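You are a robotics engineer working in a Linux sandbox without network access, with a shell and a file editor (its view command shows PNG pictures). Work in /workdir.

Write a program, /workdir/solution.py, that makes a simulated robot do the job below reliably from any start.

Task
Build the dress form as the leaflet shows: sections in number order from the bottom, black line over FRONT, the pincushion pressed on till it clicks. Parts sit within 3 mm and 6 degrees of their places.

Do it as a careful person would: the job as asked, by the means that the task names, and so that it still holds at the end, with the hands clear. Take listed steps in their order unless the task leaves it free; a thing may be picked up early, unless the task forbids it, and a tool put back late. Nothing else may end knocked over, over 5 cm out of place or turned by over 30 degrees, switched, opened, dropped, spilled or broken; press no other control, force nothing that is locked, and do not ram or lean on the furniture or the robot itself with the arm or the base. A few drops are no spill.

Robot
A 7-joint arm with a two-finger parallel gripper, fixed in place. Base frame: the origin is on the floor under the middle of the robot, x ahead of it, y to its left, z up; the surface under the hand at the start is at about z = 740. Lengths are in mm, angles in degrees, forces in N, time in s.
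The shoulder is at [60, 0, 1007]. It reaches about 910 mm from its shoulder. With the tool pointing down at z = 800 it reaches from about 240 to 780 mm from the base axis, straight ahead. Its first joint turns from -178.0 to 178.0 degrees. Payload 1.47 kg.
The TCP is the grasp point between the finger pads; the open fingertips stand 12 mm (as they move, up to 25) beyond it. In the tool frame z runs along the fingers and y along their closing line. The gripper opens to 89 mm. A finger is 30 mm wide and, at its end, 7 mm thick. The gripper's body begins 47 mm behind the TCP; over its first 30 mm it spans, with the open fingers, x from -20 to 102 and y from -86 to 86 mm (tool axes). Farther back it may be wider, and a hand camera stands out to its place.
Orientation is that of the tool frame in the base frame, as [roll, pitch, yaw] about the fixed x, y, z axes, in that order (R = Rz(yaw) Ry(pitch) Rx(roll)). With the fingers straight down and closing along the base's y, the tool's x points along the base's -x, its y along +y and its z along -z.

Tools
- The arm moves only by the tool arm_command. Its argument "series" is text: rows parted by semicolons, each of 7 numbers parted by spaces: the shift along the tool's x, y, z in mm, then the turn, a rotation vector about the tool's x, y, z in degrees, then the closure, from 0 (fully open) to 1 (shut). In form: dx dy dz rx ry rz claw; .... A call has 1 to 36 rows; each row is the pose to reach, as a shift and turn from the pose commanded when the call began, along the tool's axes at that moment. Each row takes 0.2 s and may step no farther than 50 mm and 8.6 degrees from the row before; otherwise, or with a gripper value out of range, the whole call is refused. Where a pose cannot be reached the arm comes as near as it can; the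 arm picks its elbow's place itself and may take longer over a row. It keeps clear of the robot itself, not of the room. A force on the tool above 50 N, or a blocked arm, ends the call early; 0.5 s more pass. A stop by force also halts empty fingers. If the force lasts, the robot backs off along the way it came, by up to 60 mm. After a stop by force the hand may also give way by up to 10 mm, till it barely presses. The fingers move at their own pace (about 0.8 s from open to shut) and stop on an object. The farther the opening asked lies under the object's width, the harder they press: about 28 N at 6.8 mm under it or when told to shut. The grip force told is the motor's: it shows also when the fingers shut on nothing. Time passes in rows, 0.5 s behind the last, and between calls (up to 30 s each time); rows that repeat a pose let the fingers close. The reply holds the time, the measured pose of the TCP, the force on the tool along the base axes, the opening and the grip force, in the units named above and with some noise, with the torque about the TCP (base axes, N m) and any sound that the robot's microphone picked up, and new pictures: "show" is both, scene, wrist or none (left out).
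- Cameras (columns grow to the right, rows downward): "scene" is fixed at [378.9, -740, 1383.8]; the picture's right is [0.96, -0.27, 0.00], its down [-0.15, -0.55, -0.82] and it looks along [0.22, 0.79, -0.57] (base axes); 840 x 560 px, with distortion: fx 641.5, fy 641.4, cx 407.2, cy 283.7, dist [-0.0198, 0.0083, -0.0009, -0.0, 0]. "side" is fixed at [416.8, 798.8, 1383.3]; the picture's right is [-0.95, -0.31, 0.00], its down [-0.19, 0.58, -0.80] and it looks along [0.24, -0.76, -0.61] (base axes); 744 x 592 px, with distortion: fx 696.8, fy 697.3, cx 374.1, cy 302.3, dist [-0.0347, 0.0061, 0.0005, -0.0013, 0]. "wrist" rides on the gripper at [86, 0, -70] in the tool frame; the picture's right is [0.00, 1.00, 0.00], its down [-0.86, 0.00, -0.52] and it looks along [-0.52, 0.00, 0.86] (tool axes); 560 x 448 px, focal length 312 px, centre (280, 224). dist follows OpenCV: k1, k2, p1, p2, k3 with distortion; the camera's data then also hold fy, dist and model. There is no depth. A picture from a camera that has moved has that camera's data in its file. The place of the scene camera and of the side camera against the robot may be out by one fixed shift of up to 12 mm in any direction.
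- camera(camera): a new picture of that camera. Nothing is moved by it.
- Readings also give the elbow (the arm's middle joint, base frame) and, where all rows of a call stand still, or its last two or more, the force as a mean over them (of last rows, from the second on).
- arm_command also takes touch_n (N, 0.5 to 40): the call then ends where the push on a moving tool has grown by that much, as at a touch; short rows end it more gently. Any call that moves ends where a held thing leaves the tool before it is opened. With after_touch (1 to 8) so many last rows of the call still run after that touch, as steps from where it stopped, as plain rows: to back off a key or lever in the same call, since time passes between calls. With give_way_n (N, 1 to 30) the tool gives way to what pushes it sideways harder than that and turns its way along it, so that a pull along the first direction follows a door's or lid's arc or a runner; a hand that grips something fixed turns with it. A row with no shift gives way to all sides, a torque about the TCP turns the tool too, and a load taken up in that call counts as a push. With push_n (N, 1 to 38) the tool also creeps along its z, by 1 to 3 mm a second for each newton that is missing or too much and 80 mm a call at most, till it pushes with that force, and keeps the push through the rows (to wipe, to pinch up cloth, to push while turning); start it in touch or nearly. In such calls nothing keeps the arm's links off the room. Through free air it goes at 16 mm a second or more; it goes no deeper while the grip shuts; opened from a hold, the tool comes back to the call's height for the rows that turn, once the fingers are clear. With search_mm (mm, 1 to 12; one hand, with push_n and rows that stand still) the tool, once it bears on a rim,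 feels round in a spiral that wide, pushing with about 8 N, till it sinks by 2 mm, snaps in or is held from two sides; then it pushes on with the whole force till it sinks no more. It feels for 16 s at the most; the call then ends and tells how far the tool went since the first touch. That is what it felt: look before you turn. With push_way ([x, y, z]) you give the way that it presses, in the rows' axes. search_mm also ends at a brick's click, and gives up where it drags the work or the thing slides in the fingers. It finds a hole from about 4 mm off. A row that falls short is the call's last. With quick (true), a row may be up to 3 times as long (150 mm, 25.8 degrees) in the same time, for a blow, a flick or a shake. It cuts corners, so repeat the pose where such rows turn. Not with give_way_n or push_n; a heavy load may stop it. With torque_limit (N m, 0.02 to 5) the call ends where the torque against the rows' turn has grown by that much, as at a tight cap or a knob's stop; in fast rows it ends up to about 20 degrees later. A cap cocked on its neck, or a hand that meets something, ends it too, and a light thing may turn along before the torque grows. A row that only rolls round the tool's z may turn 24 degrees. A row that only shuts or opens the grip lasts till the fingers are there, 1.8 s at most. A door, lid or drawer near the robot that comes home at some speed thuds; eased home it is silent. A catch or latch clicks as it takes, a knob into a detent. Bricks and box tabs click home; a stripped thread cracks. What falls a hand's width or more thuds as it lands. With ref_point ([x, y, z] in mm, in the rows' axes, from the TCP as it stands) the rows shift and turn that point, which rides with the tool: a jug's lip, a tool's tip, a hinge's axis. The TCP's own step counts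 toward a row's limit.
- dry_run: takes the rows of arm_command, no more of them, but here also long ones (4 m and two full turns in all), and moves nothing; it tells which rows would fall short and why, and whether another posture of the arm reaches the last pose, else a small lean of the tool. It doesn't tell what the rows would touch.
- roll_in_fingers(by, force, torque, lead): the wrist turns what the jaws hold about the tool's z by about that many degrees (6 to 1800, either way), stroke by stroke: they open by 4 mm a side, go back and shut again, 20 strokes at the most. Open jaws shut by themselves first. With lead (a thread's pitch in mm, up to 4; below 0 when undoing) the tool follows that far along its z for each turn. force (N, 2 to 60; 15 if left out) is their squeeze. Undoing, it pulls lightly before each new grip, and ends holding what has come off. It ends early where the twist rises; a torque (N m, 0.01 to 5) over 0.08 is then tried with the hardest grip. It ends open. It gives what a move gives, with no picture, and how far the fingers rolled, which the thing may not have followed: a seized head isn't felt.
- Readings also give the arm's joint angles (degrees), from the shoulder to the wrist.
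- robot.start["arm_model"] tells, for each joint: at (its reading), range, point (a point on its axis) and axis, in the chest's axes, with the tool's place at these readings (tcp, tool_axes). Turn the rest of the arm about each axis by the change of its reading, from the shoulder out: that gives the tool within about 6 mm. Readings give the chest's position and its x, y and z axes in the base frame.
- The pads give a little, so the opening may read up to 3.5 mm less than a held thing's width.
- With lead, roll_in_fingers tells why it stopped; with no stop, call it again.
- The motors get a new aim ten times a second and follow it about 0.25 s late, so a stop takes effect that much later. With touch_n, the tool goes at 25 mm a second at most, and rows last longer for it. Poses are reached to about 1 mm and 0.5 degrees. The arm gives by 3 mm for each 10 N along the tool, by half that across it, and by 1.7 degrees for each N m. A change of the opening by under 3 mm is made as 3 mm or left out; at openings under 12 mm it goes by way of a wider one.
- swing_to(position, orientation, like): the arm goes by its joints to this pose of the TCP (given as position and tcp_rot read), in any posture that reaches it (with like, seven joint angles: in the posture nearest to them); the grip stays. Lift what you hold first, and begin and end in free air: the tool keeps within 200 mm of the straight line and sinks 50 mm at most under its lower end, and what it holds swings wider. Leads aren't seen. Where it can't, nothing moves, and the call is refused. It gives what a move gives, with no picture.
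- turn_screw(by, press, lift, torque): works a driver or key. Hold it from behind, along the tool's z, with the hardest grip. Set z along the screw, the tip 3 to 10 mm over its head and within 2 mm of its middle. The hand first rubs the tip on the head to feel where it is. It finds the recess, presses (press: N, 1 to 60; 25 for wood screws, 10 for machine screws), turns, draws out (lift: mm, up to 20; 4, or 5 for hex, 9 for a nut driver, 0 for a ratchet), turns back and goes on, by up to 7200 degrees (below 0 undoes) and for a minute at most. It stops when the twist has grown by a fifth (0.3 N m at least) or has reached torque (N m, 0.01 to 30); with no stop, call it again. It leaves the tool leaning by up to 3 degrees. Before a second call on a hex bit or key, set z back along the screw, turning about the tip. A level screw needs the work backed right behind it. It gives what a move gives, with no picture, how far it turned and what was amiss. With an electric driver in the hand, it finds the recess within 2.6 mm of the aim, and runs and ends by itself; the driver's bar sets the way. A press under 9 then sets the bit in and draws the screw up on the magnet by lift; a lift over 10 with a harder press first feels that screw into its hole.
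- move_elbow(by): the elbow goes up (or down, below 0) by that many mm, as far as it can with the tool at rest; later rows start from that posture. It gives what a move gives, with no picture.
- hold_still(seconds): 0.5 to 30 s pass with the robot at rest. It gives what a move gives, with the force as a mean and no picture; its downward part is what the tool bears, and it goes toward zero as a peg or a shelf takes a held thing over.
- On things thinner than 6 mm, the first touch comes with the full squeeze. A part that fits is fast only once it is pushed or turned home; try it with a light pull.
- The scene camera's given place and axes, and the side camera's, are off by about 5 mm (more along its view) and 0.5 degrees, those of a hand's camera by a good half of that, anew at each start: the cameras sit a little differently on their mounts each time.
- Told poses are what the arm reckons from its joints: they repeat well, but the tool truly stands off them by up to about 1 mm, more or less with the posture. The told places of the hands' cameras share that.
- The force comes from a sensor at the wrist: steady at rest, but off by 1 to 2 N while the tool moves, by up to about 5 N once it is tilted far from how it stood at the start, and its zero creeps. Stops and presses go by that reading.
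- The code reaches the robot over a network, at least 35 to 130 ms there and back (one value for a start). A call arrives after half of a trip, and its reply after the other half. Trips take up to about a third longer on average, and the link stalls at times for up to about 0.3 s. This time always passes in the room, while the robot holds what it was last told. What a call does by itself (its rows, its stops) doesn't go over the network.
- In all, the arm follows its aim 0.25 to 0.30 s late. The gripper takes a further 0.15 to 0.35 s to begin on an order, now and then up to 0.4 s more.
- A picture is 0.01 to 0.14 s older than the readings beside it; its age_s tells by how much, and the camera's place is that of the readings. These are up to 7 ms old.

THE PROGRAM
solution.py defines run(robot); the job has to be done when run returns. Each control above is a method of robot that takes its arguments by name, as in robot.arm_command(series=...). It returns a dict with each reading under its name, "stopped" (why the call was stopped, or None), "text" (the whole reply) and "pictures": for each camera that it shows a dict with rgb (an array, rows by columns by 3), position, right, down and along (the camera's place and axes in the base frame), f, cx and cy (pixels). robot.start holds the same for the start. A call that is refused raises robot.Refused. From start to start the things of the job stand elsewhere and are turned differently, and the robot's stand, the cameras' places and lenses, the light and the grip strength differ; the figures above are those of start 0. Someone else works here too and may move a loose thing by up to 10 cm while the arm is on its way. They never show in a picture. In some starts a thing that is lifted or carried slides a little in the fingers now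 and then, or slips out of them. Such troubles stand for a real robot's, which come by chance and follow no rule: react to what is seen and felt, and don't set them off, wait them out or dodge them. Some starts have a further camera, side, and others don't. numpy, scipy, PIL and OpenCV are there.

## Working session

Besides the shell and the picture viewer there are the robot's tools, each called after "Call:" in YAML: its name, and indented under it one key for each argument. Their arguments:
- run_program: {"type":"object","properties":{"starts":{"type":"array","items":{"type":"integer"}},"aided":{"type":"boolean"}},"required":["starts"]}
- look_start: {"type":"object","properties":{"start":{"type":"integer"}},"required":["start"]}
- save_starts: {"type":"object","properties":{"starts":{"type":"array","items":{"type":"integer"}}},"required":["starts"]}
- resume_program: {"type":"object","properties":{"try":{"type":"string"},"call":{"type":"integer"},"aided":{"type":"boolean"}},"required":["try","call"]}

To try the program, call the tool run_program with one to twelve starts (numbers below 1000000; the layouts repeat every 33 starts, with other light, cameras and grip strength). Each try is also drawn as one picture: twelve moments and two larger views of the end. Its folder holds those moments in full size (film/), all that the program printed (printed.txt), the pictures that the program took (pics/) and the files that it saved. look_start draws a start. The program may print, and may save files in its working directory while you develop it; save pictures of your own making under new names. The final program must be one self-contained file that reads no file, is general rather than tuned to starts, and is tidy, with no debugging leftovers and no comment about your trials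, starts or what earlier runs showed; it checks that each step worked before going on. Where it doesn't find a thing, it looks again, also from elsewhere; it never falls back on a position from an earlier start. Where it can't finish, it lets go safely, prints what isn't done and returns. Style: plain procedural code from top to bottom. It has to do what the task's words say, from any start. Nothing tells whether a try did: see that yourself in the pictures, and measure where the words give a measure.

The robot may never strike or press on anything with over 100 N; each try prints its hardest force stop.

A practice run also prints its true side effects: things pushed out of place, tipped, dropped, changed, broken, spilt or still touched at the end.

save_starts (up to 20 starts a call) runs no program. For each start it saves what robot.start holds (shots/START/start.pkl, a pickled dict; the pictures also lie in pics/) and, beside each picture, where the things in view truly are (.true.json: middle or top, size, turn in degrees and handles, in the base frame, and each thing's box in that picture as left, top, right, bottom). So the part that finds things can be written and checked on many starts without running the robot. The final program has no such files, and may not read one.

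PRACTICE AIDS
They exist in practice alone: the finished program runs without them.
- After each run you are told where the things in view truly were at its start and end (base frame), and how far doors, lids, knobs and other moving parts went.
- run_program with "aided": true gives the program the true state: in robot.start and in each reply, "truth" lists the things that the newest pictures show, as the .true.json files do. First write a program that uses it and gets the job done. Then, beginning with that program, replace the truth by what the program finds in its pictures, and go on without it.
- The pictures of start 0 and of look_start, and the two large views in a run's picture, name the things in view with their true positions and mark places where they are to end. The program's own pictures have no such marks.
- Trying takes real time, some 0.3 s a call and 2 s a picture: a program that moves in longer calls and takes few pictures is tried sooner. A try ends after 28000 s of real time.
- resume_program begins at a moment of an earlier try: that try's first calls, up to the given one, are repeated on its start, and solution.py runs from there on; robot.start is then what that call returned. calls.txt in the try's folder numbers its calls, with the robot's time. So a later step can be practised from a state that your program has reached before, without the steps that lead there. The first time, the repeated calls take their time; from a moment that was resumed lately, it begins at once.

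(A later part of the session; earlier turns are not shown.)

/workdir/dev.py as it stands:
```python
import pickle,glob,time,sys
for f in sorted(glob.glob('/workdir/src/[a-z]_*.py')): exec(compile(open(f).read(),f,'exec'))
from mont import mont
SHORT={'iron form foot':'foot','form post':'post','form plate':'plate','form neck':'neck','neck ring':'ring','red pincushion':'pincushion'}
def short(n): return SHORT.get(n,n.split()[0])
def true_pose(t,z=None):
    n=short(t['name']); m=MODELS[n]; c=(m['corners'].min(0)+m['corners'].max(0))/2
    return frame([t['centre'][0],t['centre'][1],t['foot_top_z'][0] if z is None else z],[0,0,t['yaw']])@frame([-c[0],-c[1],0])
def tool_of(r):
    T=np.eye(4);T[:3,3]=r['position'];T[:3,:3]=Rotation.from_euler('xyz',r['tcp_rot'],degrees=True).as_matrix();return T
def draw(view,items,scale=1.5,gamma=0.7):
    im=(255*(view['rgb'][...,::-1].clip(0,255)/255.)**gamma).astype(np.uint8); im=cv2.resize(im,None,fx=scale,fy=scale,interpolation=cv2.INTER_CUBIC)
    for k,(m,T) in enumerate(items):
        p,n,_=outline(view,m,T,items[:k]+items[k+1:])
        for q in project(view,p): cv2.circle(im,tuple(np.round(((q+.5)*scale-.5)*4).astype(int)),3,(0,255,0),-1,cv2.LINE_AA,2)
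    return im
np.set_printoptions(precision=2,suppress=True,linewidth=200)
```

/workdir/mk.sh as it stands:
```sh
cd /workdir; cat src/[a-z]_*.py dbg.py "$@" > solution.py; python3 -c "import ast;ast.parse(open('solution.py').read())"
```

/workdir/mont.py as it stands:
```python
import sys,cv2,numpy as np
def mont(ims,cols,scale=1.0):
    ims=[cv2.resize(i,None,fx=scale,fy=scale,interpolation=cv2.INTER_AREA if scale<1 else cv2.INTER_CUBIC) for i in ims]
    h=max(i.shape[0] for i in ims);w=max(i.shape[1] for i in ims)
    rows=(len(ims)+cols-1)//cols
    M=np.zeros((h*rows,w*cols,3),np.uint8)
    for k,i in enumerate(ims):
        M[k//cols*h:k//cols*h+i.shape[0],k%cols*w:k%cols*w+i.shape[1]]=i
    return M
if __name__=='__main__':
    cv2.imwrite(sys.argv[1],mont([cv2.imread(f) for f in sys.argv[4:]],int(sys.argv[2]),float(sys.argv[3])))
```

```bash
cd /workdir; cat src/f_hand.py
```

```text
# ---------------------------------------------------------------- picking up and putting down

def grip_axes(name):
    """The directions in which the pads can close on a part, how far off the middle they then touch it, and a cost."""
    corners, found = MODELS[name]['corners'], []
    for angle in range(0, 180, 15):
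        span, along = corners @ heading(angle), corners @ heading(angle + 90)
        skew = (along[span > span.max() - 0.3].mean() - along[span < span.min() + 0.3].mean()) / 2
        is_round = name in ('ring', 'pincushion')
        firm = angle == 90 or is_round or name == 'neck' or (angle == 0 and name == 'post')
        found.append((heading(angle), skew * heading(angle + 90) * (angle % 90 > 0 and not is_round), 0 if firm else 25))
    return found if name in ('post', 'neck') else found + [(UP, 0 * UP, 25)]


def grasps(name, T, leans, clearance=2):
    """Ways to take a part with the fingertips that far over its lowest point: tool pose, width there, and a cost."""
    found, shifts = [], np.array([0, 4, -4, 8, -8, 11, -11])
    corners = carry(T, MODELS[name]['corners'])
    middle = carry(T, UP * {'post': 48, 'ring': 6.5, 'pincushion': 14}.get(name, MODELS[name]['wall'][..., 2].max() / 2))
    for axis, skew, cost in grip_axes(name):
        slope, across = T[2, :3] @ axis, heading(bearing(T[:3, :3] @ axis))
        width = np.ptp(corners @ across)
        if abs(slope) > 0.55 or width > 78.5:
            continue
        centre = middle + across * ((corners @ across).max() - width / 2 - middle @ across)
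        askew = T[:3, :3] @ skew + 0.3 * width * slope * UP
        for y in (across, -across):
            for lean in leans:
                z = frame(turn=lean * y)[:3, :3] @ -UP
                x = np.cross(y, z)
                spare = centre[2] - corners[:, 2].min() - clearance - 15 * abs(x[2]) - shifts * x[2]
                depths = np.minimum(spare / -z[2], 16)
                holds = np.minimum(depths - abs(askew @ z), 15 - np.abs(shifts) - abs(askew @ x))
                holds = np.minimum(holds, 6) - 0.05 * np.abs(shifts)
                k = holds.argmax()
                if holds[k] > 1:
                    tool = np.eye(4)
                    tool[:3] = np.c_[x, y, z, centre - shifts[k] * x + (depths[k] - finger_reach(width)) * z]
                    found.append((tool, width, cost + abs(lean) + 3 * np.linalg.norm(askew) - 3 * holds[k]))
    return found


def above(world, tool, opening):
    """The pose straight over another, with the hand and its load clear of the loose parts."""
    balls = hand_balls(opening, world['load'])
    lowest = (carry(tool, balls[:, :3])[:, 2] - balls[:, 3]).min()
    return frame(max(45, travel_height(world) + 8 - lowest) * UP) @ tool


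def posture_cost(joints):
    """Counts against a stretched elbow, a straight wrist and a hand that is rolled far."""
    stretch = np.interp(joints[:, 3], [25, 35, 70], [100, 35, 0])
    return stretch + 2 * (20 - joints[:, 5]).clip(0, 20) + (np.abs(joints[:, 6]) - 110).clip(0) / 5


def clear_grasps(world, name, candidates, margin=0):
    """Those grasps that the arm can reach and has room for, best first, each with the opening to come down with."""
    found, obstacles, T = [], things(world, name), world['poses'][name]
    if candidates:
        goals = [(tool, above(world, tool, width + 16)) for tool, width, _ in candidates]
        for i, joints in reachable(world, goals):
            tool, width, cost = candidates[i]
            way = np.linspace(*joints, 4)
            if room(world, way, hand_balls(0)[-4:], obstacles, world['table'], T).min() < max(margin, 6):
                continue
            for extra in (16, 9):
                opening = min(88.8, width + extra)
                gap = room(world, way, hand_balls(opening), obstacles, world['table'], T).min()
                if gap > 1.5:
                    cost += posture_cost(way).max() + 2 * max(0, 5 - gap) + 16 - extra
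                    found.append(dict(tool=tool, width=width, opening=opening, cost=cost))
                    break
    return sorted(found, key=lambda grasp: grasp['cost'])


def pick(world, name, grasp, views):
    """Takes a part after a last look from just above it, and lifts it."""
    before, middle = world['poses'][name], MODELS[name]['middle']
    set_fingers(world, grasp['opening'])
    travel(world, above(world, grasp['tool'], grasp['opening']))
    refit(world, views + [look(world)], name)
    shift = carry(world['poses'][name], middle) - carry(before, middle)
    turn = turn_of(world['poses'][name] @ inverse(before))[2] * (MODELS[name]['period'] > 0 or tilt_of(before) > 25)
    if np.linalg.norm(shift) > 8 or abs(turn) > 12:
        raise RuntimeError(f'the {name} lies otherwise than planned for')
    shift[2] = max(shift[2], 0)
    tool = frame(shift) @ turned(grasp['tool'], turn * UP, carry(before, middle))
    if not clear_grasps(world, name, [(tool, grasp['width'], 0)]):
        raise RuntimeError(f'there is no room beside the {name}')
    settle(world, above(world, tool, grasp['opening']), 0.6)
    if not slide(world, frame(3 * UP) @ tool, 5, touch_n=6):
        forget(world, name)
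        raise RuntimeError(f'the fingers met something on their way down to the {name}')
    settle(world, tool, 0.5)
    set_fingers(world, grasp['width'] - 12)
    if not -9 < world['opening'] - grasp['width'] < 6:
        set_fingers(world, grasp['opening'])
        forget(world, name)
        raise RuntimeError(f'the fingers did not close on the {name} as they should')
    offset = inverse(world['tool']) @ world['poses'][name]
    span = carry(offset, MODELS[name]['corners'])[:, 1]
    world['load'] = (name, frame([0, -(span.min() + span.max()) / 2, 0]) @ offset)
    set_fingers(world, world['opening'] - 9)
    rise(world, 45)


def measure_load(world, view):
    """Measures how the held part sits in the fingers; gives how far that differs from what was believed."""
    name, offset = world['load']
    model, tool = MODELS[name], view['tool']
    middle = carry(offset, model['middle'])
    nearest = offset[:3, np.abs(offset[1, :3]).argmax()]
    squared = np.degrees(np.cross(nearest, [0, np.sign(nearest[1]), 0]))
    near = [(0, 0, 0, 0), (4, 0, 0, 0), (-4, 0, 0, 0), (0, 4, 0, 0), (0, 0, 8, 0), (0, 0, -8, 0)]
    near += [(0, 0, pitch, share) for pitch in (0, 8, -8) for share in (0.5, 1) if np.linalg.norm(squared) > 5]
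    far = [(x, z, pitch, 1) for x in (-10, 0, 10) for z in (0, 8) for pitch in (-30, -15, 0, 15, 30)]
    best = (0, None)
    for starts in (near, far):
        for x, z, pitch, share in starts:
            T = tool @ frame([x, 0, z]) @ turned(offset, share * squared + [0, pitch, 0], middle)
            T = fit([view], alone(name), T, [], IN_HAND, (8, 5, 3, 2, 2), tool[:3, :3])
            score = support(view, model, T, [])[0] * (1.0 if x or z or pitch or share else 1.05)
            best = max(best, (score, T), key=lambda pair: pair[0])
        if best[0] > 0.5:
            break
    log('load', name, best[0], *([] if best[1] is None else [carry(inverse(tool) @ best[1], model['middle']) - middle, turn_of(inverse(tool) @ best[1] @ inverse(offset))]))
    if best[0] < 0.25:
        raise RuntimeError(f'the {name} cannot be made out in the fingers')
    world['load'], world['poses'][name] = (name, inverse(tool) @ best[1]), best[1]
    return np.linalg.norm(carry(best[1], model['corners']) - carry(tool @ offset, model['corners']), axis=1).max()


def release(world):
    """Opens the fingers a little and draws the hand back off the part."""
    world['load'] = ()
    set_fingers(world, world['opening'] + 13)
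    slide(world, world['tool'] @ frame(-55 * UP), 8)
    rise(world)


def elbow_room(world, name, places):
    """The gap that a part would have to the others, missing ones counted where they were last seen."""
    poses = {other: T for other, T in {**world['last_seen'], **world['poses']}.items() if other not in (name, 'leaflet')}
    return np.min([np.linalg.norm((places - carry(T, MODELS[other]['middle']))[..., :2], axis=-1) - MODELS[other]['radius']
                   for other, T in poses.items()], 0) - MODELS[name]['radius']


def free_places(world, name):
    """Bare spots of the table well within reach and off the line to the form, the nearest to the part first."""
    shoulder, foot = world['arm']['points'][0], world['poses']['foot'][:3, 3]
    places = np.mgrid[320:700:20, -420:421:20, 0:1].reshape(3, -1).T + world['table'] * UP
    reach, ahead = np.linalg.norm((places - shoulder)[:, :2], axis=1), unit((foot - shoulder) * [1, 1, 0])
    good = (reach > 340) & (reach < 640) & (np.abs(np.cross(ahead, places - foot)[:, 2]) > 175)
    gap = elbow_room(world, name, places)
    good &= gap > 25
    cost = np.linalg.norm(places - world['poses'][name][:3, 3], axis=1) + 6 * (60 - gap).clip(0)
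    cost += 2 * (400 - places[:, 0]).clip(0)
    return places[good][np.argsort(cost[good])]


def leanings(world, balls):
    """Poses in which the held part touches a floor at the origin and the hand does not, the most upright first."""
    name, offset = world['load']
    model, found = MODELS[name], []
    turns = [frame(turn=[roll, 0, 0]) @ frame(turn=[0, lean, 0]) @ frame(turn=[180, 0, 0]) @ offset
             for lean in range(-88, 53, 2) for roll in (0, -6, 6, -12, 12, -20, 20)]
    for T in [np.eye(4)] + sorted(turns, key=tilt_of):
        T = frame(-carry(T, model['middle']) * [1, 1, 0] - carry(T, model['corners'])[:, 2].min() * UP) @ T
        gaps = carry(T @ inverse(offset), balls[:, :3])[:, 2] - balls[:, 3]
        if gaps.min() > 0.5 and gaps[-4:].min() > 8 and (not found or tilt_of(T) > 1.04 * tilt_of(found[-1]) + 2):
            found.append(T)
    return found


def resting_pose(world, spin):
    """A pose on a bare spot for the held part, as nearly upright as the hand can bring it down there."""
    name, offset = world['load']
    places, obstacles = free_places(world, name), things(world, name)
    balls = hand_balls(min(88.8, world['opening'] + 13))
    facing = bearing(world['tool'][:3, 1]) - bearing(world['tool'][:3, 3]) + spin
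    for leaning in leanings(world, balls):
        leaning = frame(turn=(facing - bearing((leaning @ inverse(offset))[:3, 1])) * UP) @ leaning
        for first in range(0, len(places), 40):
            rests = [frame(place, (bearing(place) + turn) * UP) @ leaning for place in places[first:first + 40:2]
                     for turn in (0, 30, -30, 60, -60, 90, -90, 120, -120, 150, -150, 180)]
            tools = [rest @ inverse(offset) for rest in rests]
            for i, way in reachable(world, [(tool, tool @ frame(-55 * UP), frame(75 * UP) @ tool) for tool in tools]):
                future = dict(world, load=(), poses=dict(world['poses'], **{name: rests[i]}))
                clear = room(world, way, balls, obstacles, world['table'] - 12).min() > 12
                if clear and (tilt_of(leaning) > 1 or ready_in_time(future, name)):
                    return rests[i]
    raise RuntimeError(f'there is no place to set the {name} down')


def put_down(world, spin=0):
    """Sets the held part down on a bare spot; one that cannot be brought upright is stood on its rim to tip over."""
    name = world['load'][0]
    measure_load(world, look(world))
    rest = resting_pose(world, spin)
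    log('rest', name, rest[:3, 3], tilt_of(rest), 180 - tilt_of(rest @ inverse(world['load'][1])))
    planned = rest @ inverse(world['load'][1])
    travel(world, above(world, planned, world['opening']))
    view = look(world)
    review(world, view)
    if elbow_room(world, name, rest[:3, 3]) < 10:
        raise RuntimeError(f'the spot for the {name} is no longer free')
    if measure_load(world, view) > 4:
        raise RuntimeError(f'the {name} has shifted in the fingers')
    tool = rest @ inverse(world['load'][1])
    if slide(world, frame(8 * UP) @ tool, 5, touch_n=6):
        slide(world, frame(-5 * UP) @ tool, 1.5, touch_n=3)
    if world['tool'][2, 3] > tool[2, 3] + 5:
        raise RuntimeError(f'something is in the way under the {name}')
    world['poses'][name] = settled(world, name, world['poses'][name])
    release(world)
    if tilt_of(rest) > 1:
        forget(world, name)
    else:
        refit(world, [look(world)], name)


def let_go(world):
    """Lowers the held part, however it sits in the fingers, until it touches; on a bare spot if there is a way."""
    name = world['load'][0]
    goals = np.array([pointing(place + 170 * UP, bearing(place)) for place in free_places(world, name)[:60:3]])
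    try:
        for goal in goals[feasible(world, goals)][:1] if len(goals) else ():
            travel(world, goal)
    except (RuntimeError, world['robot'].Refused) as trouble:
        print('Trouble:', trouble)
    if world['load']:
        slide(world, frame((world['table'] + 28 - world['tool'][2, 3]) * UP) @ world['tool'], 4, touch_n=3)
        release(world)
        forget(world, name)
```

```bash
cd /workdir; cat src/g_job.py
```

```text
# ---------------------------------------------------------------- building the form

def place_in_form(world, name):
    return world['poses']['foot'] @ frame(sum(MODELS[below]['rise'] for below in ORDER[:ORDER.index(name) + 1]) * UP)


def hover_pose(name, tool):
    """From here the hand camera sees both the held part and the top of the form."""
    return frame((MODELS[name]['lead'] + 42) * UP - 55 * unit(tool[:3, 0] * [1, 1, 0])) @ tool


def mating_turns(world, name, offset):
    """The turns about the form's axis that suit the part and that the arm can make, with their costs."""
    turns = np.arange(0, 360, MODELS[name]['period'] or 30)
    tools = [place_in_form(world, name) @ frame(turn=turn * UP) @ inverse(offset) for turn in turns]
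    ways = reachable(world, [(tool, hover_pose(name, tool)) for tool in tools])
    return sorted((posture_cost(joints).max(), turns[i]) for i, joints in ways)


def direct_grasp(world, name, margin=0):
    """The best upright grasp with which a part can go straight onto the form, or None."""
    T, best = world['poses'][name], None
    candidates = [grasp for grasp in grasps(name, T, [0]) if grasp[2] < 5] if lies_flat(world, name) else []
    for grasp in clear_grasps(world, name, candidates, margin)[:4]:
        for cost, _ in mating_turns(world, name, inverse(grasp['tool']) @ T)[:1]:
            if best is None or grasp['cost'] + cost < best['cost']:
                best = dict(grasp, cost=grasp['cost'] + cost)
    return best


def ready_in_time(world, name):
    """Whether a part can be taken from where it lies once everything before it has been built up."""
    earlier = {below: place_in_form(world, below) for below in ORDER[1:ORDER.index(name)]}
    future = dict(world, poses=dict(world['poses'], **earlier), built=ORDER.index(name))
    return direct_grasp(future, name, 20) is not None


def follow_form(world, views):
    """Fits the form as a whole and takes its new pose where it has moved; gives its top part's pose, if seen."""
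    names, foot = ORDER[:world['built']], world['poses']['foot']
    pieces = [(MODELS[name], inverse(foot) @ world['poses'][name]) for name in names]
    others = things(world, *names)
    moved = levelled(fit(views, pieces, foot, others, ON_TABLE, (8, 5, 3, 2)), world['table'])
    top = fit(views, alone(names[-1]), moved @ pieces[-1][1], others, ON_FORM, (2, 2, 2))
    score, change = support(views[-1], MODELS[names[-1]], top, others)[0], inverse(foot) @ moved
    log('form', names[-1], score, change[:2, 3], turn_of(change)[2], (inverse(foot) @ top)[:2, 3], turn_of(inverse(foot) @ top)[2])
    if score < 0.35:
        return None
    if len(names) < 4 or np.linalg.norm(change[:3, 3]) > 1.5 or np.linalg.norm(turn_of(change)) > 2.5:
        for name, (_, offset) in zip(names, pieces):
            world['poses'][name] = moved @ offset
    return top


def seat_pose(world, name, top, turn):
    """Where a part goes: on the top part's axis, at a heading between that part's and the foot's."""
    period = MODELS[ORDER[ORDER.index(name) - 1]]['period']
    yaw = bearing(world['poses']['foot'][:3, 0])
    twist = wrap(bearing(top[:3, 0]) - yaw, period) / 2 if period else 0
    return frame(carry(top, MODELS[name]['rise'] * UP), (yaw + twist + turn) * UP)


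def feel_in(world, tool, slack):
    """Lowers the tool to a pose, yielding sideways where the part catches on a chamfer; tells whether it got there."""
    free = np.array(world['reply']['force'])
    for _ in range(3):
        slide(world, frame((tool[2, 3] - 3 - world['tool'][2, 3]) * UP) @ world['tool'], 1.2, touch_n=4)
        level = world['tool'][2, 3]
        log('mate', level - tool[2, 3], (inverse(tool) @ world['tool'])[:2, 3], np.array(world['reply']['force']) - free)
        for _ in range(10):
            if world['tool'][2, 3] < max(tool[2, 3] + slack, level - 2.5):
                break
            force = world['reply']['force'] - free
            step = np.append(np.clip(0.4 * force[:2], -0.5, 0.5), np.clip(0.3 * (force[2] - 11), -1.5, 1))
            command(world, [(*step @ world['tool'][:3, :3], 0, 0, 0)] * 3)
            log('feel', world['tool'][2, 3] - tool[2, 3], (inverse(tool) @ world['tool'])[:2, 3], np.array(world['reply']['force']) - free, world['reply']['moment'])
        else:
            return False
        if world['tool'][2, 3] < tool[2, 3] + slack:
            return True
    return False


def fit_on(world):
    """Lowers the held part onto the form and lines it up; where it sticks, lifts it, measures again and retries."""
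    name = world['load'][0]
    lead = MODELS[name]['lead']
    measure_load(world, look(world))
    for nudge in ((0, 0), (0, 0), (1.2, 0), (-1.2, 0), (0, 1.2), (0, -1.2)):
        turns = mating_turns(world, name, world['load'][1])
        if not turns or tilt_of(world['load'][1]) < 160:
            break
        turn = turns[0][1]
        ideal = place_in_form(world, name) @ frame(turn=turn * UP)
        travel(world, hover_pose(name, ideal @ inverse(world['load'][1])))
        view = look(world)
        measure_load(world, view)
        top = follow_form(world, [view])
        if top is None:
            world['doubt'] = True
            raise RuntimeError('the form is not as it was')
        seat = seat_pose(world, name, top, turn)
        slide(world, frame((lead + 14) * UP) @ seat @ inverse(world['load'][1]))
        offset = world['load'][1]
        if measure_load(world, look(world)) < 1.2:
            world['load'] = (name, offset)
        tool = seat @ frame([*nudge, 0]) @ inverse(world['load'][1])
        settle(world, frame((lead + 3) * UP) @ tool)
        if feel_in(world, tool, 5.5 if name == 'pincushion' else 2.5):
            if name not in ('post', 'plate', 'ring', 'pincushion'):
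                seat = place_in_form(world, name)
                tool = seat @ inverse(world['load'][1])
                settle(world, frame((world['tool'][2, 3] - tool[2, 3]) * UP) @ tool)
                log('lined', (inverse(tool) @ world['tool'])[:3, 3], world['reply']['force'])
            return seat
        slide(world, frame((lead + 42) * UP) @ tool)
    raise RuntimeError(f'the {name} would not go on')


def check_seated(world, name, seat):
    """Looks whether a part that was let go sits in its place."""
    world['poses'][name] = seat
    slide(world, frame(-45 * unit(world['tool'][:3, 0] * [1, 1, 0])) @ world['tool'])
    view = look(world)
    others = things(world, name)
    T = fit([view], alone(name), seat, others, LOOSE)
    score, change = support(view, MODELS[name], T, others)[0], inverse(seat) @ T
    log('seated', name, score, change[:3, 3], turn_of(change))
    if score < 0.25:
        forget(world, name)
        world['doubt'] = True
        raise RuntimeError(f'the {name} did not stay on the form')
    if np.linalg.norm(change[:2, 3]) > 2.5 or change[2, 3] > max(3.5, 0.4 * MODELS[name]['lead']) or tilt_of(change) > (12 if name == 'ring' else 7):
        world['poses'][name] = T
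        raise RuntimeError(f'the {name} is not seated')
    world['poses'][name] = levelled(fit([view], alone(name), seat, others, ON_FORM, (2, 2)), seat[2, 3])
    world['built'] += 1
    world['refused'].clear()


def look_on_top(world, views):
    """Looks whether the part that is due next has come to lie on the form, in its place or askew."""
    name = ORDER[world['built']]
    seat = place_in_form(world, name)
    raised = dict(world, table=seat[2, 3] + 3, poses=dict(world['poses']))
    for view in views:
        colours(world, view)
        discover(raised, view, True)
    starts = [frame(lift * UP) @ seat for lift in (0, MODELS[name]['lead'])] + [raised['poses'].get(name, seat)]
    found = [fit(views, alone(name), T, things(world), LOOSE) for T in starts]
    scores = [min(judge(world, view, name, T)[0] for view in views) for T in found]
    log('ontop', name, scores, name in raised['poses'])
    if max(scores) > 0.3:
        world['poses'][name] = found[np.argmax(scores)]


def check_form(world):
    """Looks at the form from its sides, and counts as built only what is seen in its place."""
    views, place = [], world['poses'][ORDER[world['built'] - 1]][:3, 3] + 20 * UP
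    for side in (70, -70):
        view = look_at(world, place, bearing(place) + side * np.array([1, 1.4, 0.6, 1.8]), (55, 42), (240, 320))
        views += [view] if view else []
    if not views:
        raise RuntimeError('the form cannot be seen from anywhere')
    follow_form(world, views)
    if world['built'] < len(ORDER) and ORDER[world['built']] not in world['poses']:
        look_on_top(world, views)
    while world['built']:
        name = ORDER[world['built'] - 1]
        score = verdict(world, views, name, fit(views, alone(name), world['poses'][name], things(world, name), ON_FORM))
        log('check', name, score)
        if score > 0.22:
            break
        print(f'The {name} is no longer in its place.')
        forget(world, name)
        world['built'] -= 1
    world['doubt'] = False


def press_home(world):
    """Presses on the pincushion with the shut fingertips, a little harder each time, until it clicks."""
    top = carry(world['poses']['pincushion'], UP * MODELS['pincushion']['corners'][:, 2].max())
    set_fingers(world, 0)
    tool = pointing(top + finger_reach(0) * UP, bearing(world['tool'][:3, 0]))
    travel(world, frame(40 * UP) @ tool)
    settle(world, frame(8 * UP) @ tool)
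    rest = world['reply']['force'][2]
    slide(world, frame(-3 * UP) @ tool, 1.2, touch_n=3)
    for _ in range(40):
        clicked = world['clicked']
        way = inverse(world['tool']) @ tool
        command(world, [(*np.clip(way[:2, 3] / 2, -0.5, 0.5), 1.5, 0, 0, 0)] * 2)
        log('press', (inverse(tool) @ world['tool'])[:3, 3], turn_of(inverse(tool) @ world['tool']), world['reply']['force'])
        if clicked or world['reply']['force'][2] - rest > 46 or world['tool'][2, 3] < tool[2, 3] - 6:
            break
    for _ in range(12):
        way = inverse(world['tool']) @ tool
        command(world, [(*np.clip(way[:2, 3] / 2, -0.5, 0.5), -3, 0, 0, 0)] * 2)
        log('unpress', (inverse(tool) @ world['tool'])[:3, 3], world['reply']['force'])
        if world['reply']['force'][2] - rest < 4:
            break
    rise(world, 50)
    if not world['clicked']:
        world['doubt'] = True
        raise RuntimeError('the pincushion has not clicked')
    world['done'] = True


def moving_grasps(world, name):
    """Grasps at any lean, those first with which the part can be set down most nearly upright."""
    T, candidates = world['poses'][name], []
    for clearance in (2,) if lies_flat(world, name) else (2, 5, 9):
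        for tool, width, cost in grasps(name, T, range(-64, 65, 4), clearance):
            up = T[:3, 2] @ tool[:3, :3]
            left = np.degrees(np.arccos(-up[2].clip(-1, 1))) - np.interp(unit(up[:2])[0], [-1, 0, 1], [36, 22, 60])
            candidates.append((tool, width, cost + clearance + 4 * max(0, left)))
    return clear_grasps(world, name, candidates)


def in_the_way(world, name):
    """The nearest loose part that can be taken, where the loose parts round about are what hinders a grasp."""
    place = world['poses'][name][:3, 3]
    near = sorted((np.linalg.norm(world['poses'][other][:3, 3] - place), other) for other in loose_parts(world))
    rest = dict(world['poses'])
    for count, (_, other) in enumerate(near[1:5]):
        del rest[other]
        if moving_grasps(dict(world, poses=rest), name):
            return next((other for _, other in near[count + 1:0:-1] if moving_grasps(world, other)), None)
    return None


def move_aside(world, name, spin=0):
    """Takes a part in any way that has room and sets it down where it is easy to get at."""
    views, _ = inspect(world, name)
    found = moving_grasps(world, name)
    if not found:
        other = in_the_way(world, name)
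        if other:
            return move_aside(world, other)
        world['put off'].add((name, world['built']))
        raise RuntimeError(f'the {name} cannot be taken where it lies')
    log('grasp', name, tilt_of(world['poses'][name]), world['poses'][name][:3, 3], found[0]['tool'][:3, 2], found[0]['tool'][2, 0], found[0]['width'], found[0]['cost'])
    pick(world, name, found[0], views)
    put_down(world, spin)


def add_part(world, name):
    """Puts the next part on the form, or else lays it where it can be seen and taken better."""
    if name not in world['poses']:
        raise RuntimeError(f'the {name} is not to be found')
    views, sure = inspect(world, name)
    grasp = direct_grasp(world, name)
    if not (sure and grasp):
        return move_aside(world, name, 0 if sure else 180)
    pick(world, name, grasp, views)
    world['clicked'] = False
    seat = fit_on(world)
    release(world)
    check_seated(world, name, seat)


def next_step(world, failures):
    """Does whatever is most pressing. Parts that the growing form would block are moved while it is still low."""
    rise(world)
    if world['load']:
        return put_down(world) if failures < 3 else let_go(world)
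    if not world['calibrated']:
        return survey(world)
    if not world['built']:
        return find_foot(world)
    if world['doubt']:
        return check_form(world)
    if world['built'] == len(ORDER):
        return press_home(world)
    search(world, missing_parts(world))
    for name in sorted(loose_parts(world), key=lambda name: -round(world['poses'][name][2, 3])):
        if (name, world['built']) not in world['put off'] and not ready_in_time(world, name):
            log('aside', name)
            return move_aside(world, name)
    return add_part(world, ORDER[world['built']])


def begin(robot):
    """What the program knows of the world, as it stands at the start."""
    world = {'robot': robot, 'arm': arm_chain(robot.start), 'mount': np.eye(4), 'table': 740.0, 'wall': 920.0,
             'poses': {}, 'last_seen': {}, 'built': 0, 'load': (), 'aim': 88.8, 'put off': set(), 'refused': [],
             'calibrated': False, 'doubt': False, 'clicked': False, 'done': False}
    take_reading(world, robot.start)
    world['eye'] = carry(inverse(world['tool']), robot.start['pictures']['wrist']['position'])
    return world


def run(robot):
    world, failures = begin(robot), 0
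    for _ in range(120):
        try:
            next_step(world, failures)
            failures = 0
        except (RuntimeError, robot.Refused) as trouble:
            print('Trouble:', trouble)
            failures += 1
        if world['done'] or failures > 7:
            break
    try:
        if world['load']:
            let_go(world)
        rise(world, 40)
    except (RuntimeError, robot.Refused) as trouble:
        print('Trouble:', trouble)
    if world['done']:
        print('The dress form is built, and the pincushion has clicked home.')
    else:
        print('Not done:', ', '.join(ORDER[world['built']:]) or 'pressing the pincushion home')
```

```bash
cd /workdir; sh mk.sh x_drop.py; ls runs | tail -8; cat rv.py; cat resume.py; cat slips.py
```

```text
016_start6
016_start8
017_start15
017_start17
017_start18
017_start33
017_start34
017_start35
from dev import *
import os
def snap(run,call):
    """world snapshot and view at the last look <= call"""
    L=pickle.load(open(f'runs/{run}/looks.pkl','rb')); files=sorted((f for f in os.listdir(f'runs/{run}/pics') if f.endswith('wrist.png')),key=lambda f:int(f.split('_')[0]))
    files=files[len(files)-len(L):]
    k=max(i for i,l in enumerate(L) if l['call']<=call); l=L[k]; w=l['world']
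    w.setdefault('refused',[]); w['last_seen']=w['last_seen'] if isinstance(w['last_seen'],dict) else {}; w['truth']={short(t['name']):t for t in l['truth'] or []}
    pic=dict(l['pic'],rgb=cv2.imread(f'runs/{run}/pics/{files[k]}')[...,::-1])
    return w,make_view(w,pic,l['tool'],l['opening'])
if __name__=='__main__':
    ims=[]
    for c in sys.argv[2:]:
        w,v=snap(sys.argv[1],int(c)); ims.append(draw(v,things(w),1.25))
    cv2.imwrite('v/a.png',mont(ims,2))
"""resume.py RUN CALL 'python statements run first' -> x_resume.py"""
import sys,pickle,base64
run,call,first=sys.argv[1],int(sys.argv[2]),sys.argv[3] if len(sys.argv)>3 else 'pass'
L=[l for l in pickle.load(open(f'runs/{run}/looks.pkl','rb')) if l['call']<=call][-1]
print('snapshot at call',L['call'],'built',L['world']['built'],'load',L['world']['load'][:1])
open('x_resume.py','w').write(f'''
import base64
_SNAP = pickle.loads(base64.b64decode({base64.b64encode(pickle.dumps(L['world']))!r}))
_begin = begin
def begin(robot):
    world = _begin(robot) if 'arm_model' in robot.start and 'wrist' in robot.start.get('pictures', {{}}) else dict(robot=robot)
    world.update(_SNAP); world.setdefault('clicked', False)
    take_reading(world, robot.start)
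    try:
        {first}
    except RuntimeError as e: print('first:', e)
    return world
''')
from dev import *
import re
for d in sorted(glob.glob('runs/0*')):
    if d[5:8]<(sys.argv[1] if len(sys.argv)>1 else '013'): continue
    try: lines=open(d+'/log.txt').read().split('\n')
    except: continue
    L=None
    for l in lines:
        m=re.match(r'(\d+) (\d+) PRINT Trouble: the (\w+) slipped.*\[(.*)\]',l)
        if m:
            L=L or pickle.load(open(d+'/looks.pkl','rb')); c=int(m[1]); n=m[3]; p=np.array(m[4].split(),float)
            calls=open(d+'/calls.txt').read().split('\n'); kind=[x for x in calls if x.startswith(m[1]+' ')]
            pre=[x for x in L if x['call']<c][-1]
            t=next((t for x in L if x['call']>c for t in x['truth'] or [] if short(t['name'])==n),None)
            print(d[5:],c,n,kind and kind[0].split()[-1],'from',pre['tool'][:3,3].round(),'x',pre['tool'][:3,0].round(1),'at',p.round(),'->',t and (t['centre'],t['yaw'],t['tilt'],np.linalg.norm(t['centre'][:2]-p[:2]).round()))
```

Call:
run_program:
  starts: [36,37,38,39,40,41]
  aided: true

```text
start 36: the program ran to its end; ended at 1573 s after 1080 calls; force stops 0; side effects: none; picture: runs/018_start36/film.png
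truly, at the start (base frame, mm): iron form foot middle [589.0, 99.0, 755.0], turned -95.0 degrees; form post middle [758.0, -196.0, 774.0], turned -104.0 degrees; form plate middle [428.0, 116.0, 753.0], turned -11.0 degrees; seat section middle [669.0, -107.0, 751.0], turned -95.0 degrees; hip section middle [549.0, 235.0, 751.0], turned -131.0 degrees; haunch section middle [560.0, -217.0, 751.0], turned -34.0 degrees; belly section middle [641.0, 232.0, 751.0], turned -89.0 degrees; waist section middle [761.0, -33.0, 751.0], turned -108.0 degrees; midriff section middle [557.0, -50.0, 751.0], turned -127.0 degrees; rib section middle [781.0, 375.0, 751.0], turned -54.0 degrees; bust section middle [673.0, -223.0, 751.0], turned -72.0 degrees; chest section middle [639.0, 360.0, 751.0], turned -56.0 degrees; shoulder section middle [724.0, 226.0, 751.0], turned -76.0 degrees; form neck middle [859.0, -200.0, 759.0], turned -32.0 degrees; neck ring middle [711.0, 128.0, 744.0], turned -171.0 degrees; red pincushion middle [686.0, 16.0, 754.0], turned -149.0 degrees
truly, at the end (base frame, mm): iron form foot middle [589.0, 99.0, 755.0], turned -95.0 degrees; form post middle [589.0, 99.0, 786.0], turned 175.0 degrees; form plate middle [589.0, 99.0, 819.0], turned 85.0 degrees; seat section middle [591.0, 99.0, 837.0], turned -95.0 degrees; hip section middle [592.0, 99.0, 854.0], turned -95.0 degrees; haunch section middle [592.0, 99.0, 871.0], turned -96.0 degrees; belly section middle [591.0, 99.0, 888.0], turned -95.0 degrees; waist section middle [589.0, 99.0, 905.0], turned -95.0 degrees; midriff section middle [588.0, 99.0, 922.0], turned -95.0 degrees; rib section middle [585.0, 100.0, 939.0], turned -96.0 degrees; bust section middle [586.0, 99.0,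 956.0], turned -96.0 degrees; chest section middle [587.0, 99.0, 973.0], turned -96.0 degrees; shoulder section middle [590.0, 99.0, 990.0], turned -96.0 degrees; form neck middle [591.0, 98.0, 1014.0], turned -96.0 degrees; neck ring middle [591.0, 98.0, 1020.0], turned 146.0 degrees; red pincushion middle [590.0, 98.0, 1038.0], turned 98.0 degrees
Trouble: the post slipped out of the fingers
Trouble: the pincushion slipped out of the fingers
Trouble: the seat slipped out of the fingers
Trouble: the midriff slipped out of the fingers
The midriff is not where it was.
Trouble: the bust slipped out of the fingers
Trouble: the shoulder slipped out of the fingers
Trouble: the ring slipped out of the fingers
The dress form is built, and the pincushion has clicked home.
built 16 cpu 109

start 37: the program ran to its end; ended at 949 s after 615 calls; force stops 0; side effects: none; picture: runs/018_start37/film.png
truly, at the start (base frame, mm): iron form foot middle [531.0, -28.0, 755.0], turned -79.0 degrees; form post middle [435.0, -33.0, 774.0], turned 25.0 degrees; form plate middle [531.0, 126.0, 753.0], turned 74.0 degrees; seat section middle [612.0, -163.0, 751.0], turned -54.0 degrees; hip section middle [622.0, 276.0, 751.0], turned -113.0 degrees; haunch section middle [404.0, -200.0, 751.0], turned 102.0 degrees; belly section middle [611.0, 130.0, 751.0], turned -95.0 degrees; waist section middle [628.0, -266.0, 751.0], turned -92.0 degrees; midriff section middle [501.0, -217.0, 751.0], turned -116.0 degrees; rib section middle [826.0, 271.0, 751.0], turned 137.0 degrees; bust section middle [507.0, -319.0, 751.0], turned -72.0 degrees; chest section middle [391.0, 242.0, 751.0], turned -50.0 degrees; shoulder section middle [704.0, 149.0, 751.0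], turned -116.0 degrees; form neck middle [671.0, -54.0, 759.0], turned -70.0 degrees; neck ring middle [665.0, 31.0, 744.0], turned 68.0 degrees; red pincushion middle [726.0, 20.0, 754.0], turned 88.0 degrees
truly, at the end (base frame, mm): iron form foot middle [531.0, -28.0, 755.0], turned -79.0 degrees; form post middle [531.0, -28.0, 786.0], turned 101.0 degrees; form plate middle [531.0, -28.0, 819.0], turned -79.0 degrees; seat section middle [533.0, -28.0, 837.0], turned -79.0 degrees; hip section middle [534.0, -28.0, 854.0], turned -79.0 degrees; haunch section middle [534.0, -28.0, 871.0], turned -79.0 degrees; belly section middle [532.0, -28.0, 888.0], turned -79.0 degrees; waist section middle [531.0, -28.0, 905.0], turned -79.0 degrees; midriff section middle [529.0, -28.0, 922.0], turned -79.0 degrees; rib section middle [826.0, 271.0, 751.0], turned 137.0 degrees; bust section middle [507.0, -319.0, 751.0], turned -72.0 degrees; chest section middle [391.0, 242.0, 751.0], turned -50.0 degrees; shoulder section middle [704.0, 149.0, 751.0], turned -116.0 degrees; form neck middle [500.0, 321.0, 759.0], turned -32.0 degrees; neck ring middle [500.0, 219.0, 744.0], turned 89.0 degrees; red pincushion middle [540.0, 420.0, 754.0], turned -69.0 degrees
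Trouble: the rib cannot be taken where it lies
Trouble: the pincushion slipped out of the fingers
Trouble: the post slipped out of the fingers
Trouble: the post has shifted in the fingers
Trouble: the rib cannot be taken where it lies
Trouble: the rib cannot be taken where it lies
Trouble: the rib cannot be taken where it lies
Trouble: the hip slipped out of the fingers
Trouble: the rib cannot be taken where it lies
Trouble: the rib cannot be taken where it lies
Trouble: the rib cannot be taken where it lies
Trouble: the rib cannot be taken where it lies
Trouble: the rib cannot be taken where it lies
Trouble: the rib cannot be taken where it lies
Trouble: the rib cannot be taken where it lies
Trouble: the rib cannot be taken where it lies
Trouble: the rib cannot be taken where it lies
Trouble: the rib cannot be taken where it lies
Trouble: the rib cannot be taken where it lies
Trouble: the rib cannot be taken where it lies
Not done: rib, bust, chest, shoulder, neck, ring, pincushion
built 9 cpu 82

start 38: the program ran to its end; ended at 2525 s after 1433 calls; force stops 0; side effects: form rib is still touched; picture: runs/018_start38/film.png
truly, at the start (base frame, mm): iron form foot middle [473.0, -76.0, 755.0], turned -31.0 degrees; form post middle [710.0, 6.0, 774.0], turned 10.0 degrees; form plate middle [382.0, 98.0, 753.0], turned 23.0 degrees; seat section middle [607.0, -219.0, 751.0], turned -75.0 degrees; hip section middle [624.0, 258.0, 751.0], turned -85.0 degrees; haunch section middle [394.0, -289.0, 751.0], turned 38.0 degrees; belly section middle [577.0, 83.0, 751.0], turned -48.0 degrees; waist section middle [713.0, -210.0, 751.0], turned -64.0 degrees; midriff section middle [498.0, -201.0, 751.0], turned -96.0 degrees; rib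 section middle [749.0, 231.0, 751.0], turned -79.0 degrees; bust section middle [534.0, -316.0, 751.0], turned -8.0 degrees; chest section middle [486.0, 83.0, 751.0], turned -95.0 degrees; shoulder section middle [668.0, 137.0, 751.0], turned -89.0 degrees; form neck middle [744.0, -307.0, 759.0], turned 120.0 degrees; neck ring middle [626.0, -34.0, 744.0], turned -111.0 degrees; red pincushion middle [727.0, -61.0, 754.0], turned 118.0 degrees
truly, at the end (base frame, mm): iron form foot middle [473.0, -76.0, 755.0], turned -31.0 degrees; form post middle [473.0, -76.0, 786.0], turned 58.0 degrees; form plate middle [473.0, -76.0, 819.0], turned -32.0 degrees; seat section middle [474.0, -75.0, 837.0], turned -32.0 degrees; hip section middle [474.0, -74.0, 854.0], turned -32.0 degrees; haunch section middle [474.0, -74.0, 871.0], turned -32.0 degrees; belly section middle [473.0, -76.0, 888.0], turned -32.0 degrees; waist section middle [473.0, -77.0, 905.0], turned -32.0 degrees; midriff section middle [472.0, -79.0, 922.0], turned -33.0 degrees; rib section middle [164.0, 129.0, 751.0], turned -123.0 degrees; bust section middle [534.0, -316.0, 751.0], turned -8.0 degrees; chest section middle [486.0, 83.0, 751.0], turned -95.0 degrees; shoulder section middle [668.0, 137.0, 751.0], turned -89.0 degrees; form neck middle [460.0, -420.0, 759.0], turned 112.0 degrees; neck ring middle [520.0, 200.0, 744.0], turned -88.0 degrees; red pincushion middle [460.0, 286.0, 754.0], turned -100.0 degrees
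Trouble: the neck slipped out of the fingers
The neck is not where it was.
Trouble: the ring slipped out of the fingers
Trouble: the pincushion slipped out of the fingers
Trouble: the post slipped out of the fingers
Trouble: the plate slipped out of the fingers
Trouble: the plate has shifted in the fingers
Trouble: the rib slipped out of the fingers
Trouble: the rib is not to be found
Trouble: the rib is not to be found
Trouble: the rib is not to be found
Trouble: the rib is not to be found
Trouble: the rib is not to be found
Trouble: the rib is not to be found
Trouble: the rib is not to be found
Trouble: the rib is not to be found
Not done: rib, bust, chest, shoulder, neck, ring, pincushion
built 9 cpu 534

start 39: the program ran to its end; ended at 1178 s after 713 calls; force stops 0; side effects: none; picture: runs/018_start39/film.png
truly, at the start (base frame, mm): iron form foot middle [523.0, 16.0, 755.0], turned -23.0 degrees; form post middle [345.0, -7.0, 774.0], turned 67.0 degrees; form plate middle [444.0, 204.0, 753.0], turned -168.0 degrees; seat section middle [602.0, -132.0, 751.0], turned -90.0 degrees; hip section middle [622.0, 305.0, 751.0], turned -103.0 degrees; haunch section middle [442.0, -258.0, 751.0], turned -87.0 degrees; belly section middle [595.0, 164.0, 751.0], turned -129.0 degrees; waist section middle [681.0, -139.0, 751.0], turned -96.0 degrees; midriff section middle [512.0, -97.0, 751.0], turned 7.0 degrees; rib section middle [804.0, 291.0, 751.0], turned -99.0 degrees; bust section middle [593.0, -258.0, 751.0], turned -84.0 degrees; chest section middle [492.0, 310.0, 751.0], turned -63.0 degrees; shoulder section middle [688.0, 187.0, 751.0], turned -88.0 degrees; form neck middle [442.0, -145.0, 759.0], turned 14.0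 degrees; neck ring middle [368.0, 53.0, 744.0], turned -22.0 degrees; red pincushion middle [658.0, 47.0, 754.0], turned 60.0 degrees
truly, at the end (base frame, mm): iron form foot middle [523.0, 16.0, 755.0], turned -23.0 degrees; form post middle [523.0, 16.0, 786.0], turned -23.0 degrees; form plate middle [524.0, 16.0, 819.0], turned 157.0 degrees; seat section middle [524.0, 18.0, 837.0], turned -23.0 degrees; hip section middle [525.0, 18.0, 854.0], turned -23.0 degrees; haunch section middle [525.0, 18.0, 871.0], turned -23.0 degrees; belly section middle [524.0, 17.0, 888.0], turned -24.0 degrees; waist section middle [523.0, 15.0, 905.0], turned -24.0 degrees; midriff section middle [522.0, 14.0, 922.0], turned -24.0 degrees; rib section middle [933.0, 259.0, 751.0], turned -88.0 degrees; bust section middle [593.0, -258.0, 751.0], turned -84.0 degrees; chest section middle [492.0, 310.0, 751.0], turned -63.0 degrees; shoulder section middle [688.0, 187.0, 751.0], turned -88.0 degrees; form neck middle [405.0, -142.0, 759.0], turned 11.0 degrees; neck ring middle [360.0, 280.0, 744.0], turned 8.0 degrees; red pincushion middle [398.0, 394.0, 754.0], turned 127.0 degrees
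Trouble: the rib slipped out of the fingers
Trouble: the rib cannot be taken where it lies
Trouble: the pincushion slipped out of the fingers
Trouble: the post slipped out of the fingers
The neck is not where it was.
Trouble: the midriff slipped out of the fingers
The midriff is not where it was.
Trouble: the rib cannot be taken where it lies
Trouble: the rib cannot be taken where it lies
Trouble: the rib cannot be taken where it lies
Trouble: the hip slipped out of the fingers
The hip is not where it was.
Trouble: the hip has been moved
Trouble: the rib cannot be taken where it lies
Trouble: the rib cannot be taken where it lies
Trouble: the rib cannot be taken where it lies
Trouble: the waist slipped out of the fingers
The neck is not where it was.
Trouble: the rib cannot be taken where it lies
Trouble: the rib cannot be taken where it lies
Trouble: the rib cannot be taken where it lies
Trouble: the rib cannot be taken where it lies
Trouble: the rib cannot be taken where it lies
Trouble: the rib cannot be taken where it lies
Trouble: the rib cannot be taken where it lies
Trouble: the rib cannot be taken where it lies
Trouble: the rib cannot be taken where it lies
Not done: rib, bust, chest, shoulder, neck, ring, pincushion
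built 9 cpu 142

start 40: the program ran to its end; ended at 3914 s after 1795 calls; force stops 0; side effects: none; picture: runs/018_start40/film.png
truly, at the start (base frame, mm): iron form foot middle [540.0, 80.0, 755.0], turned -90.0 degrees; form post middle [861.0, -169.0, 774.0], turned 3.0 degrees; form plate middle [358.0, 141.0, 753.0], turned -43.0 degrees; seat section middle [616.0, -94.0, 751.0], turned -88.0 degrees; hip section middle [630.0, 349.0, 751.0], turned -101.0 degrees; haunch section middle [452.0, -226.0, 751.0], turned -106.0 degrees; belly section middle [580.0, 218.0, 751.0], turned -81.0 degrees; waist section middle [645.0, 0.0, 751.0], turned 4.0 degrees; midriff section middle [398.0, -11.0, 751.0], turned 58.0 degrees; rib section middle [755.0, 379.0, 751.0], turned -68.0 degrees; bust section middle [573.0, -280.0, 751.0], turned 39.0 degrees; chest section middle [428.0, 289.0, 751.0], turned -111.0 degrees; shoulder section middle [709.0, 234.0, 751.0], turned -111.0 degrees; form neck middle [716.0, -104.0, 759.0], turned -172.0 degrees; neck ring middle [678.0, 79.0, 744.0], turned 7.0 degrees; red pincushion middle [717.0, -2.0, 754.0], turned -71.0 degrees
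truly, at the end (base frame, mm): iron form foot middle [540.0, 80.0, 755.0], turned -90.0 degrees; form post middle [540.0, 80.0, 786.0], turned -90.0 degrees; form plate middle [540.0, 81.0, 819.0], turned 90.0 degrees; seat section middle [542.0, 81.0, 837.0], turned -90.0 degrees; hip section middle [543.0, 80.0, 854.0], turned -90.0 degrees; haunch section middle [543.0, 80.0, 871.0], turned -90.0 degrees; belly section middle [541.0, 81.0, 888.0], turned -90.0 degrees; waist section middle [539.0, 80.0, 905.0], turned -90.0 degrees; midriff section middle [538.0, 80.0, 922.0], turned -90.0 degrees; rib section middle [512.0, 566.0, 751.0], turned -33.0 degrees; bust section middle [573.0, -280.0, 751.0], turned 39.0 degrees; chest section middle [428.0, 289.0, 751.0], turned -111.0 degrees; shoulder section middle [709.0, 234.0, 751.0], turned -111.0 degrees; form neck middle [716.0, -104.0, 759.0], turned -172.0 degrees; neck ring middle [500.0, -120.0, 744.0], turned -16.0 degrees; red pincushion middle [662.0, -216.0, 754.0], turned 33.0 degrees
Trouble: the post slipped out of the fingers
The post is not where it was.
Trouble: the plate slipped out of the fingers
Trouble: the rib slipped out of the fingers
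Trouble: the ring slipped out of the fingers
The ring is not where it was.
Trouble: the pincushion slipped out of the fingers
The pincushion is not where it was.
Trouble: the hip slipped out of the fingers
Trouble: the rib cannot be taken where it lies
Trouble: the rib cannot be taken where it lies
Trouble: the rib cannot be taken where it lies
Trouble: the rib cannot be taken where it lies
Trouble: the rib cannot be taken where it lies
Trouble: the rib cannot be taken where it lies
Trouble: the rib cannot be taken where it lies
Trouble: the rib cannot be taken where it lies
Trouble: the rib cannot be taken where it lies
Trouble: the rib cannot be taken where it lies
Trouble: the rib cannot be taken where it lies
Trouble: the rib cannot be taken where it lies
Not done: rib, bust, chest, shoulder, neck, ring, pincushion
built 9 cpu 1342

start 41: the program ran to its end; ended at 2847 s after 1753 calls; force stops 0; side effects: form chest on the floor; picture: runs/018_start41/film.png
truly, at the start (base frame, mm): iron form foot middle [520.0, 34.0, 755.0], turned -9.0 degrees; form post middle [750.0, -111.0, 774.0], turned 44.0 degrees; form plate middle [481.0, 164.0, 753.0], turned 119.0 degrees; seat section middle [651.0, -123.0, 751.0], turned -81.0 degrees; hip section middle [671.0, 354.0, 751.0], turned -93.0 degrees; haunch section middle [495.0, -224.0, 751.0], turned -67.0 degrees; belly section middle [630.0, 223.0, 751.0], turned 66.0 degrees; waist section middle [662.0, -19.0, 751.0], turned -77.0 degrees; midriff section middle [469.0, -82.0, 751.0], turned -75.0 degrees; rib section middle [769.0, 350.0, 751.0], turned -69.0 degrees; bust section middle [599.0, -242.0, 751.0], turned -70.0 degrees; chest section middle [460.0, 300.0,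 751.0], turned -86.0 degrees; shoulder section middle [731.0, 144.0, 751.0], turned -128.0 degrees; form neck middle [828.0, -246.0, 759.0], turned -145.0 degrees; neck ring middle [746.0, 236.0, 744.0], turned 134.0 degrees; red pincushion middle [750.0, -32.0, 754.0], turned -2.0 degrees
truly, at the end (base frame, mm): iron form foot middle [520.0, 34.0, 755.0], turned -9.0 degrees; form post middle [520.0, 34.0, 786.0], turned -99.0 degrees; form plate middle [520.0, 34.0, 819.0], turned -9.0 degrees; seat section middle [520.0, 36.0, 837.0], turned -10.0 degrees; hip section middle [520.0, 37.0, 854.0], turned -9.0 degrees; haunch section middle [520.0, 37.0, 871.0], turned -10.0 degrees; belly section middle [520.0, 35.0, 888.0], turned -9.0 degrees; waist section middle [520.0, 33.0, 905.0], turned -9.0 degrees; midriff section middle [520.0, 32.0, 922.0], turned -9.0 degrees; rib section middle [519.0, 29.0, 939.0], turned -8.0 degrees; bust section middle [519.0, 30.0, 956.0], turned -9.0 degrees; chest section middle [-399.0, 835.0, 11.0], turned -31.0 degrees; shoulder section middle [731.0, 144.0, 751.0], turned -128.0 degrees; form neck middle [561.0, -361.0, 759.0], turned -131.0 degrees; neck ring middle [561.0, 319.0, 744.0], turned 155.0 degrees; red pincushion middle [562.0, -141.0, 754.0], turned 163.0 degrees
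Trouble: the fingers did not close on the rib as they should
Trouble: the ring slipped out of the fingers
The ring is not where it was.
Trouble: the pincushion slipped out of the fingers
Trouble: the arm fell short of a pose
Trouble: the post slipped out of the fingers
Trouble: the plate slipped out of the fingers
Trouble: there is no room beside the plate
The midriff is not where it was.
Trouble: the hip slipped out of the fingers
Trouble: the belly slipped out of the fingers
Trouble: the waist slipped out of the fingers
Trouble: the chest slipped out of the fingers
Trouble: the chest is not to be found
Trouble: the chest is not to be found
Trouble: the chest is not to be found
Trouble: the chest is not to be found
Trouble: the chest is not to be found
Trouble: the chest is not to be found
Trouble: the chest is not to be found
Trouble: the chest is not to be found
Not done: chest, shoulder, neck, ring, pincushion
built 11 cpu 407
```

```bash
cd /workdir; cat dev.py; grep -n "rib" runs/018_start37/log.txt | head -8; python3 rv.py 018_start37 70 80 90 100
```

```text
import pickle,glob,time,sys
for f in sorted(glob.glob('/workdir/src/[a-z]_*.py')): exec(compile(open(f).read(),f,'exec'))
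from mont import mont
SHORT={'iron form foot':'foot','form post':'post','form plate':'plate','form neck':'neck','neck ring':'ring','red pincushion':'pincushion'}
def short(n): return SHORT.get(n,n.split()[0])
def true_pose(t,z=None):
    n=short(t['name']); m=MODELS[n]; c=(m['corners'].min(0)+m['corners'].max(0))/2
    return frame([t['centre'][0],t['centre'][1],t['foot_top_z'][0] if z is None else z],[0,0,t['yaw']])@frame([-c[0],-c[1],0])
def tool_of(r):
    T=np.eye(4);T[:3,3]=r['position'];T[:3,:3]=Rotation.from_euler('xyz',r['tcp_rot'],degrees=True).as_matrix();return T
def draw(view,items,scale=1.5,gamma=0.7):
    im=(255*(view['rgb'][...,::-1].clip(0,255)/255.)**gamma).astype(np.uint8); im=cv2.resize(im,None,fx=scale,fy=scale,interpolation=cv2.INTER_CUBIC)
    for k,(m,T) in enumerate(items):
        p,n,_=outline(view,m,T,items[:k]+items[k+1:])
        for q in project(view,p): cv2.circle(im,tuple(np.round(((q+.5)*scale-.5)*4).astype(int)),3,(0,255,0),-1,cv2.LINE_AA,2)
    return im
np.set_printoptions(precision=2,suppress=True,linewidth=200)
1:37 65 aside rib
2:41 78 PRINT Trouble: the rib cannot be taken where it lies [747.60 187.30 914.50]
47:234 395 aside rib
48:237 399 PRINT Trouble: the rib cannot be taken where it lies [784.40 226.80 869.20]
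55:270 449 aside rib
56:273 453 PRINT Trouble: the rib cannot be taken where it lies [748.00 187.90 914.40]
64:310 502 aside rib
65:313 506 PRINT Trouble: the rib cannot be taken where it lies [747.40 187.80 914.50]
```

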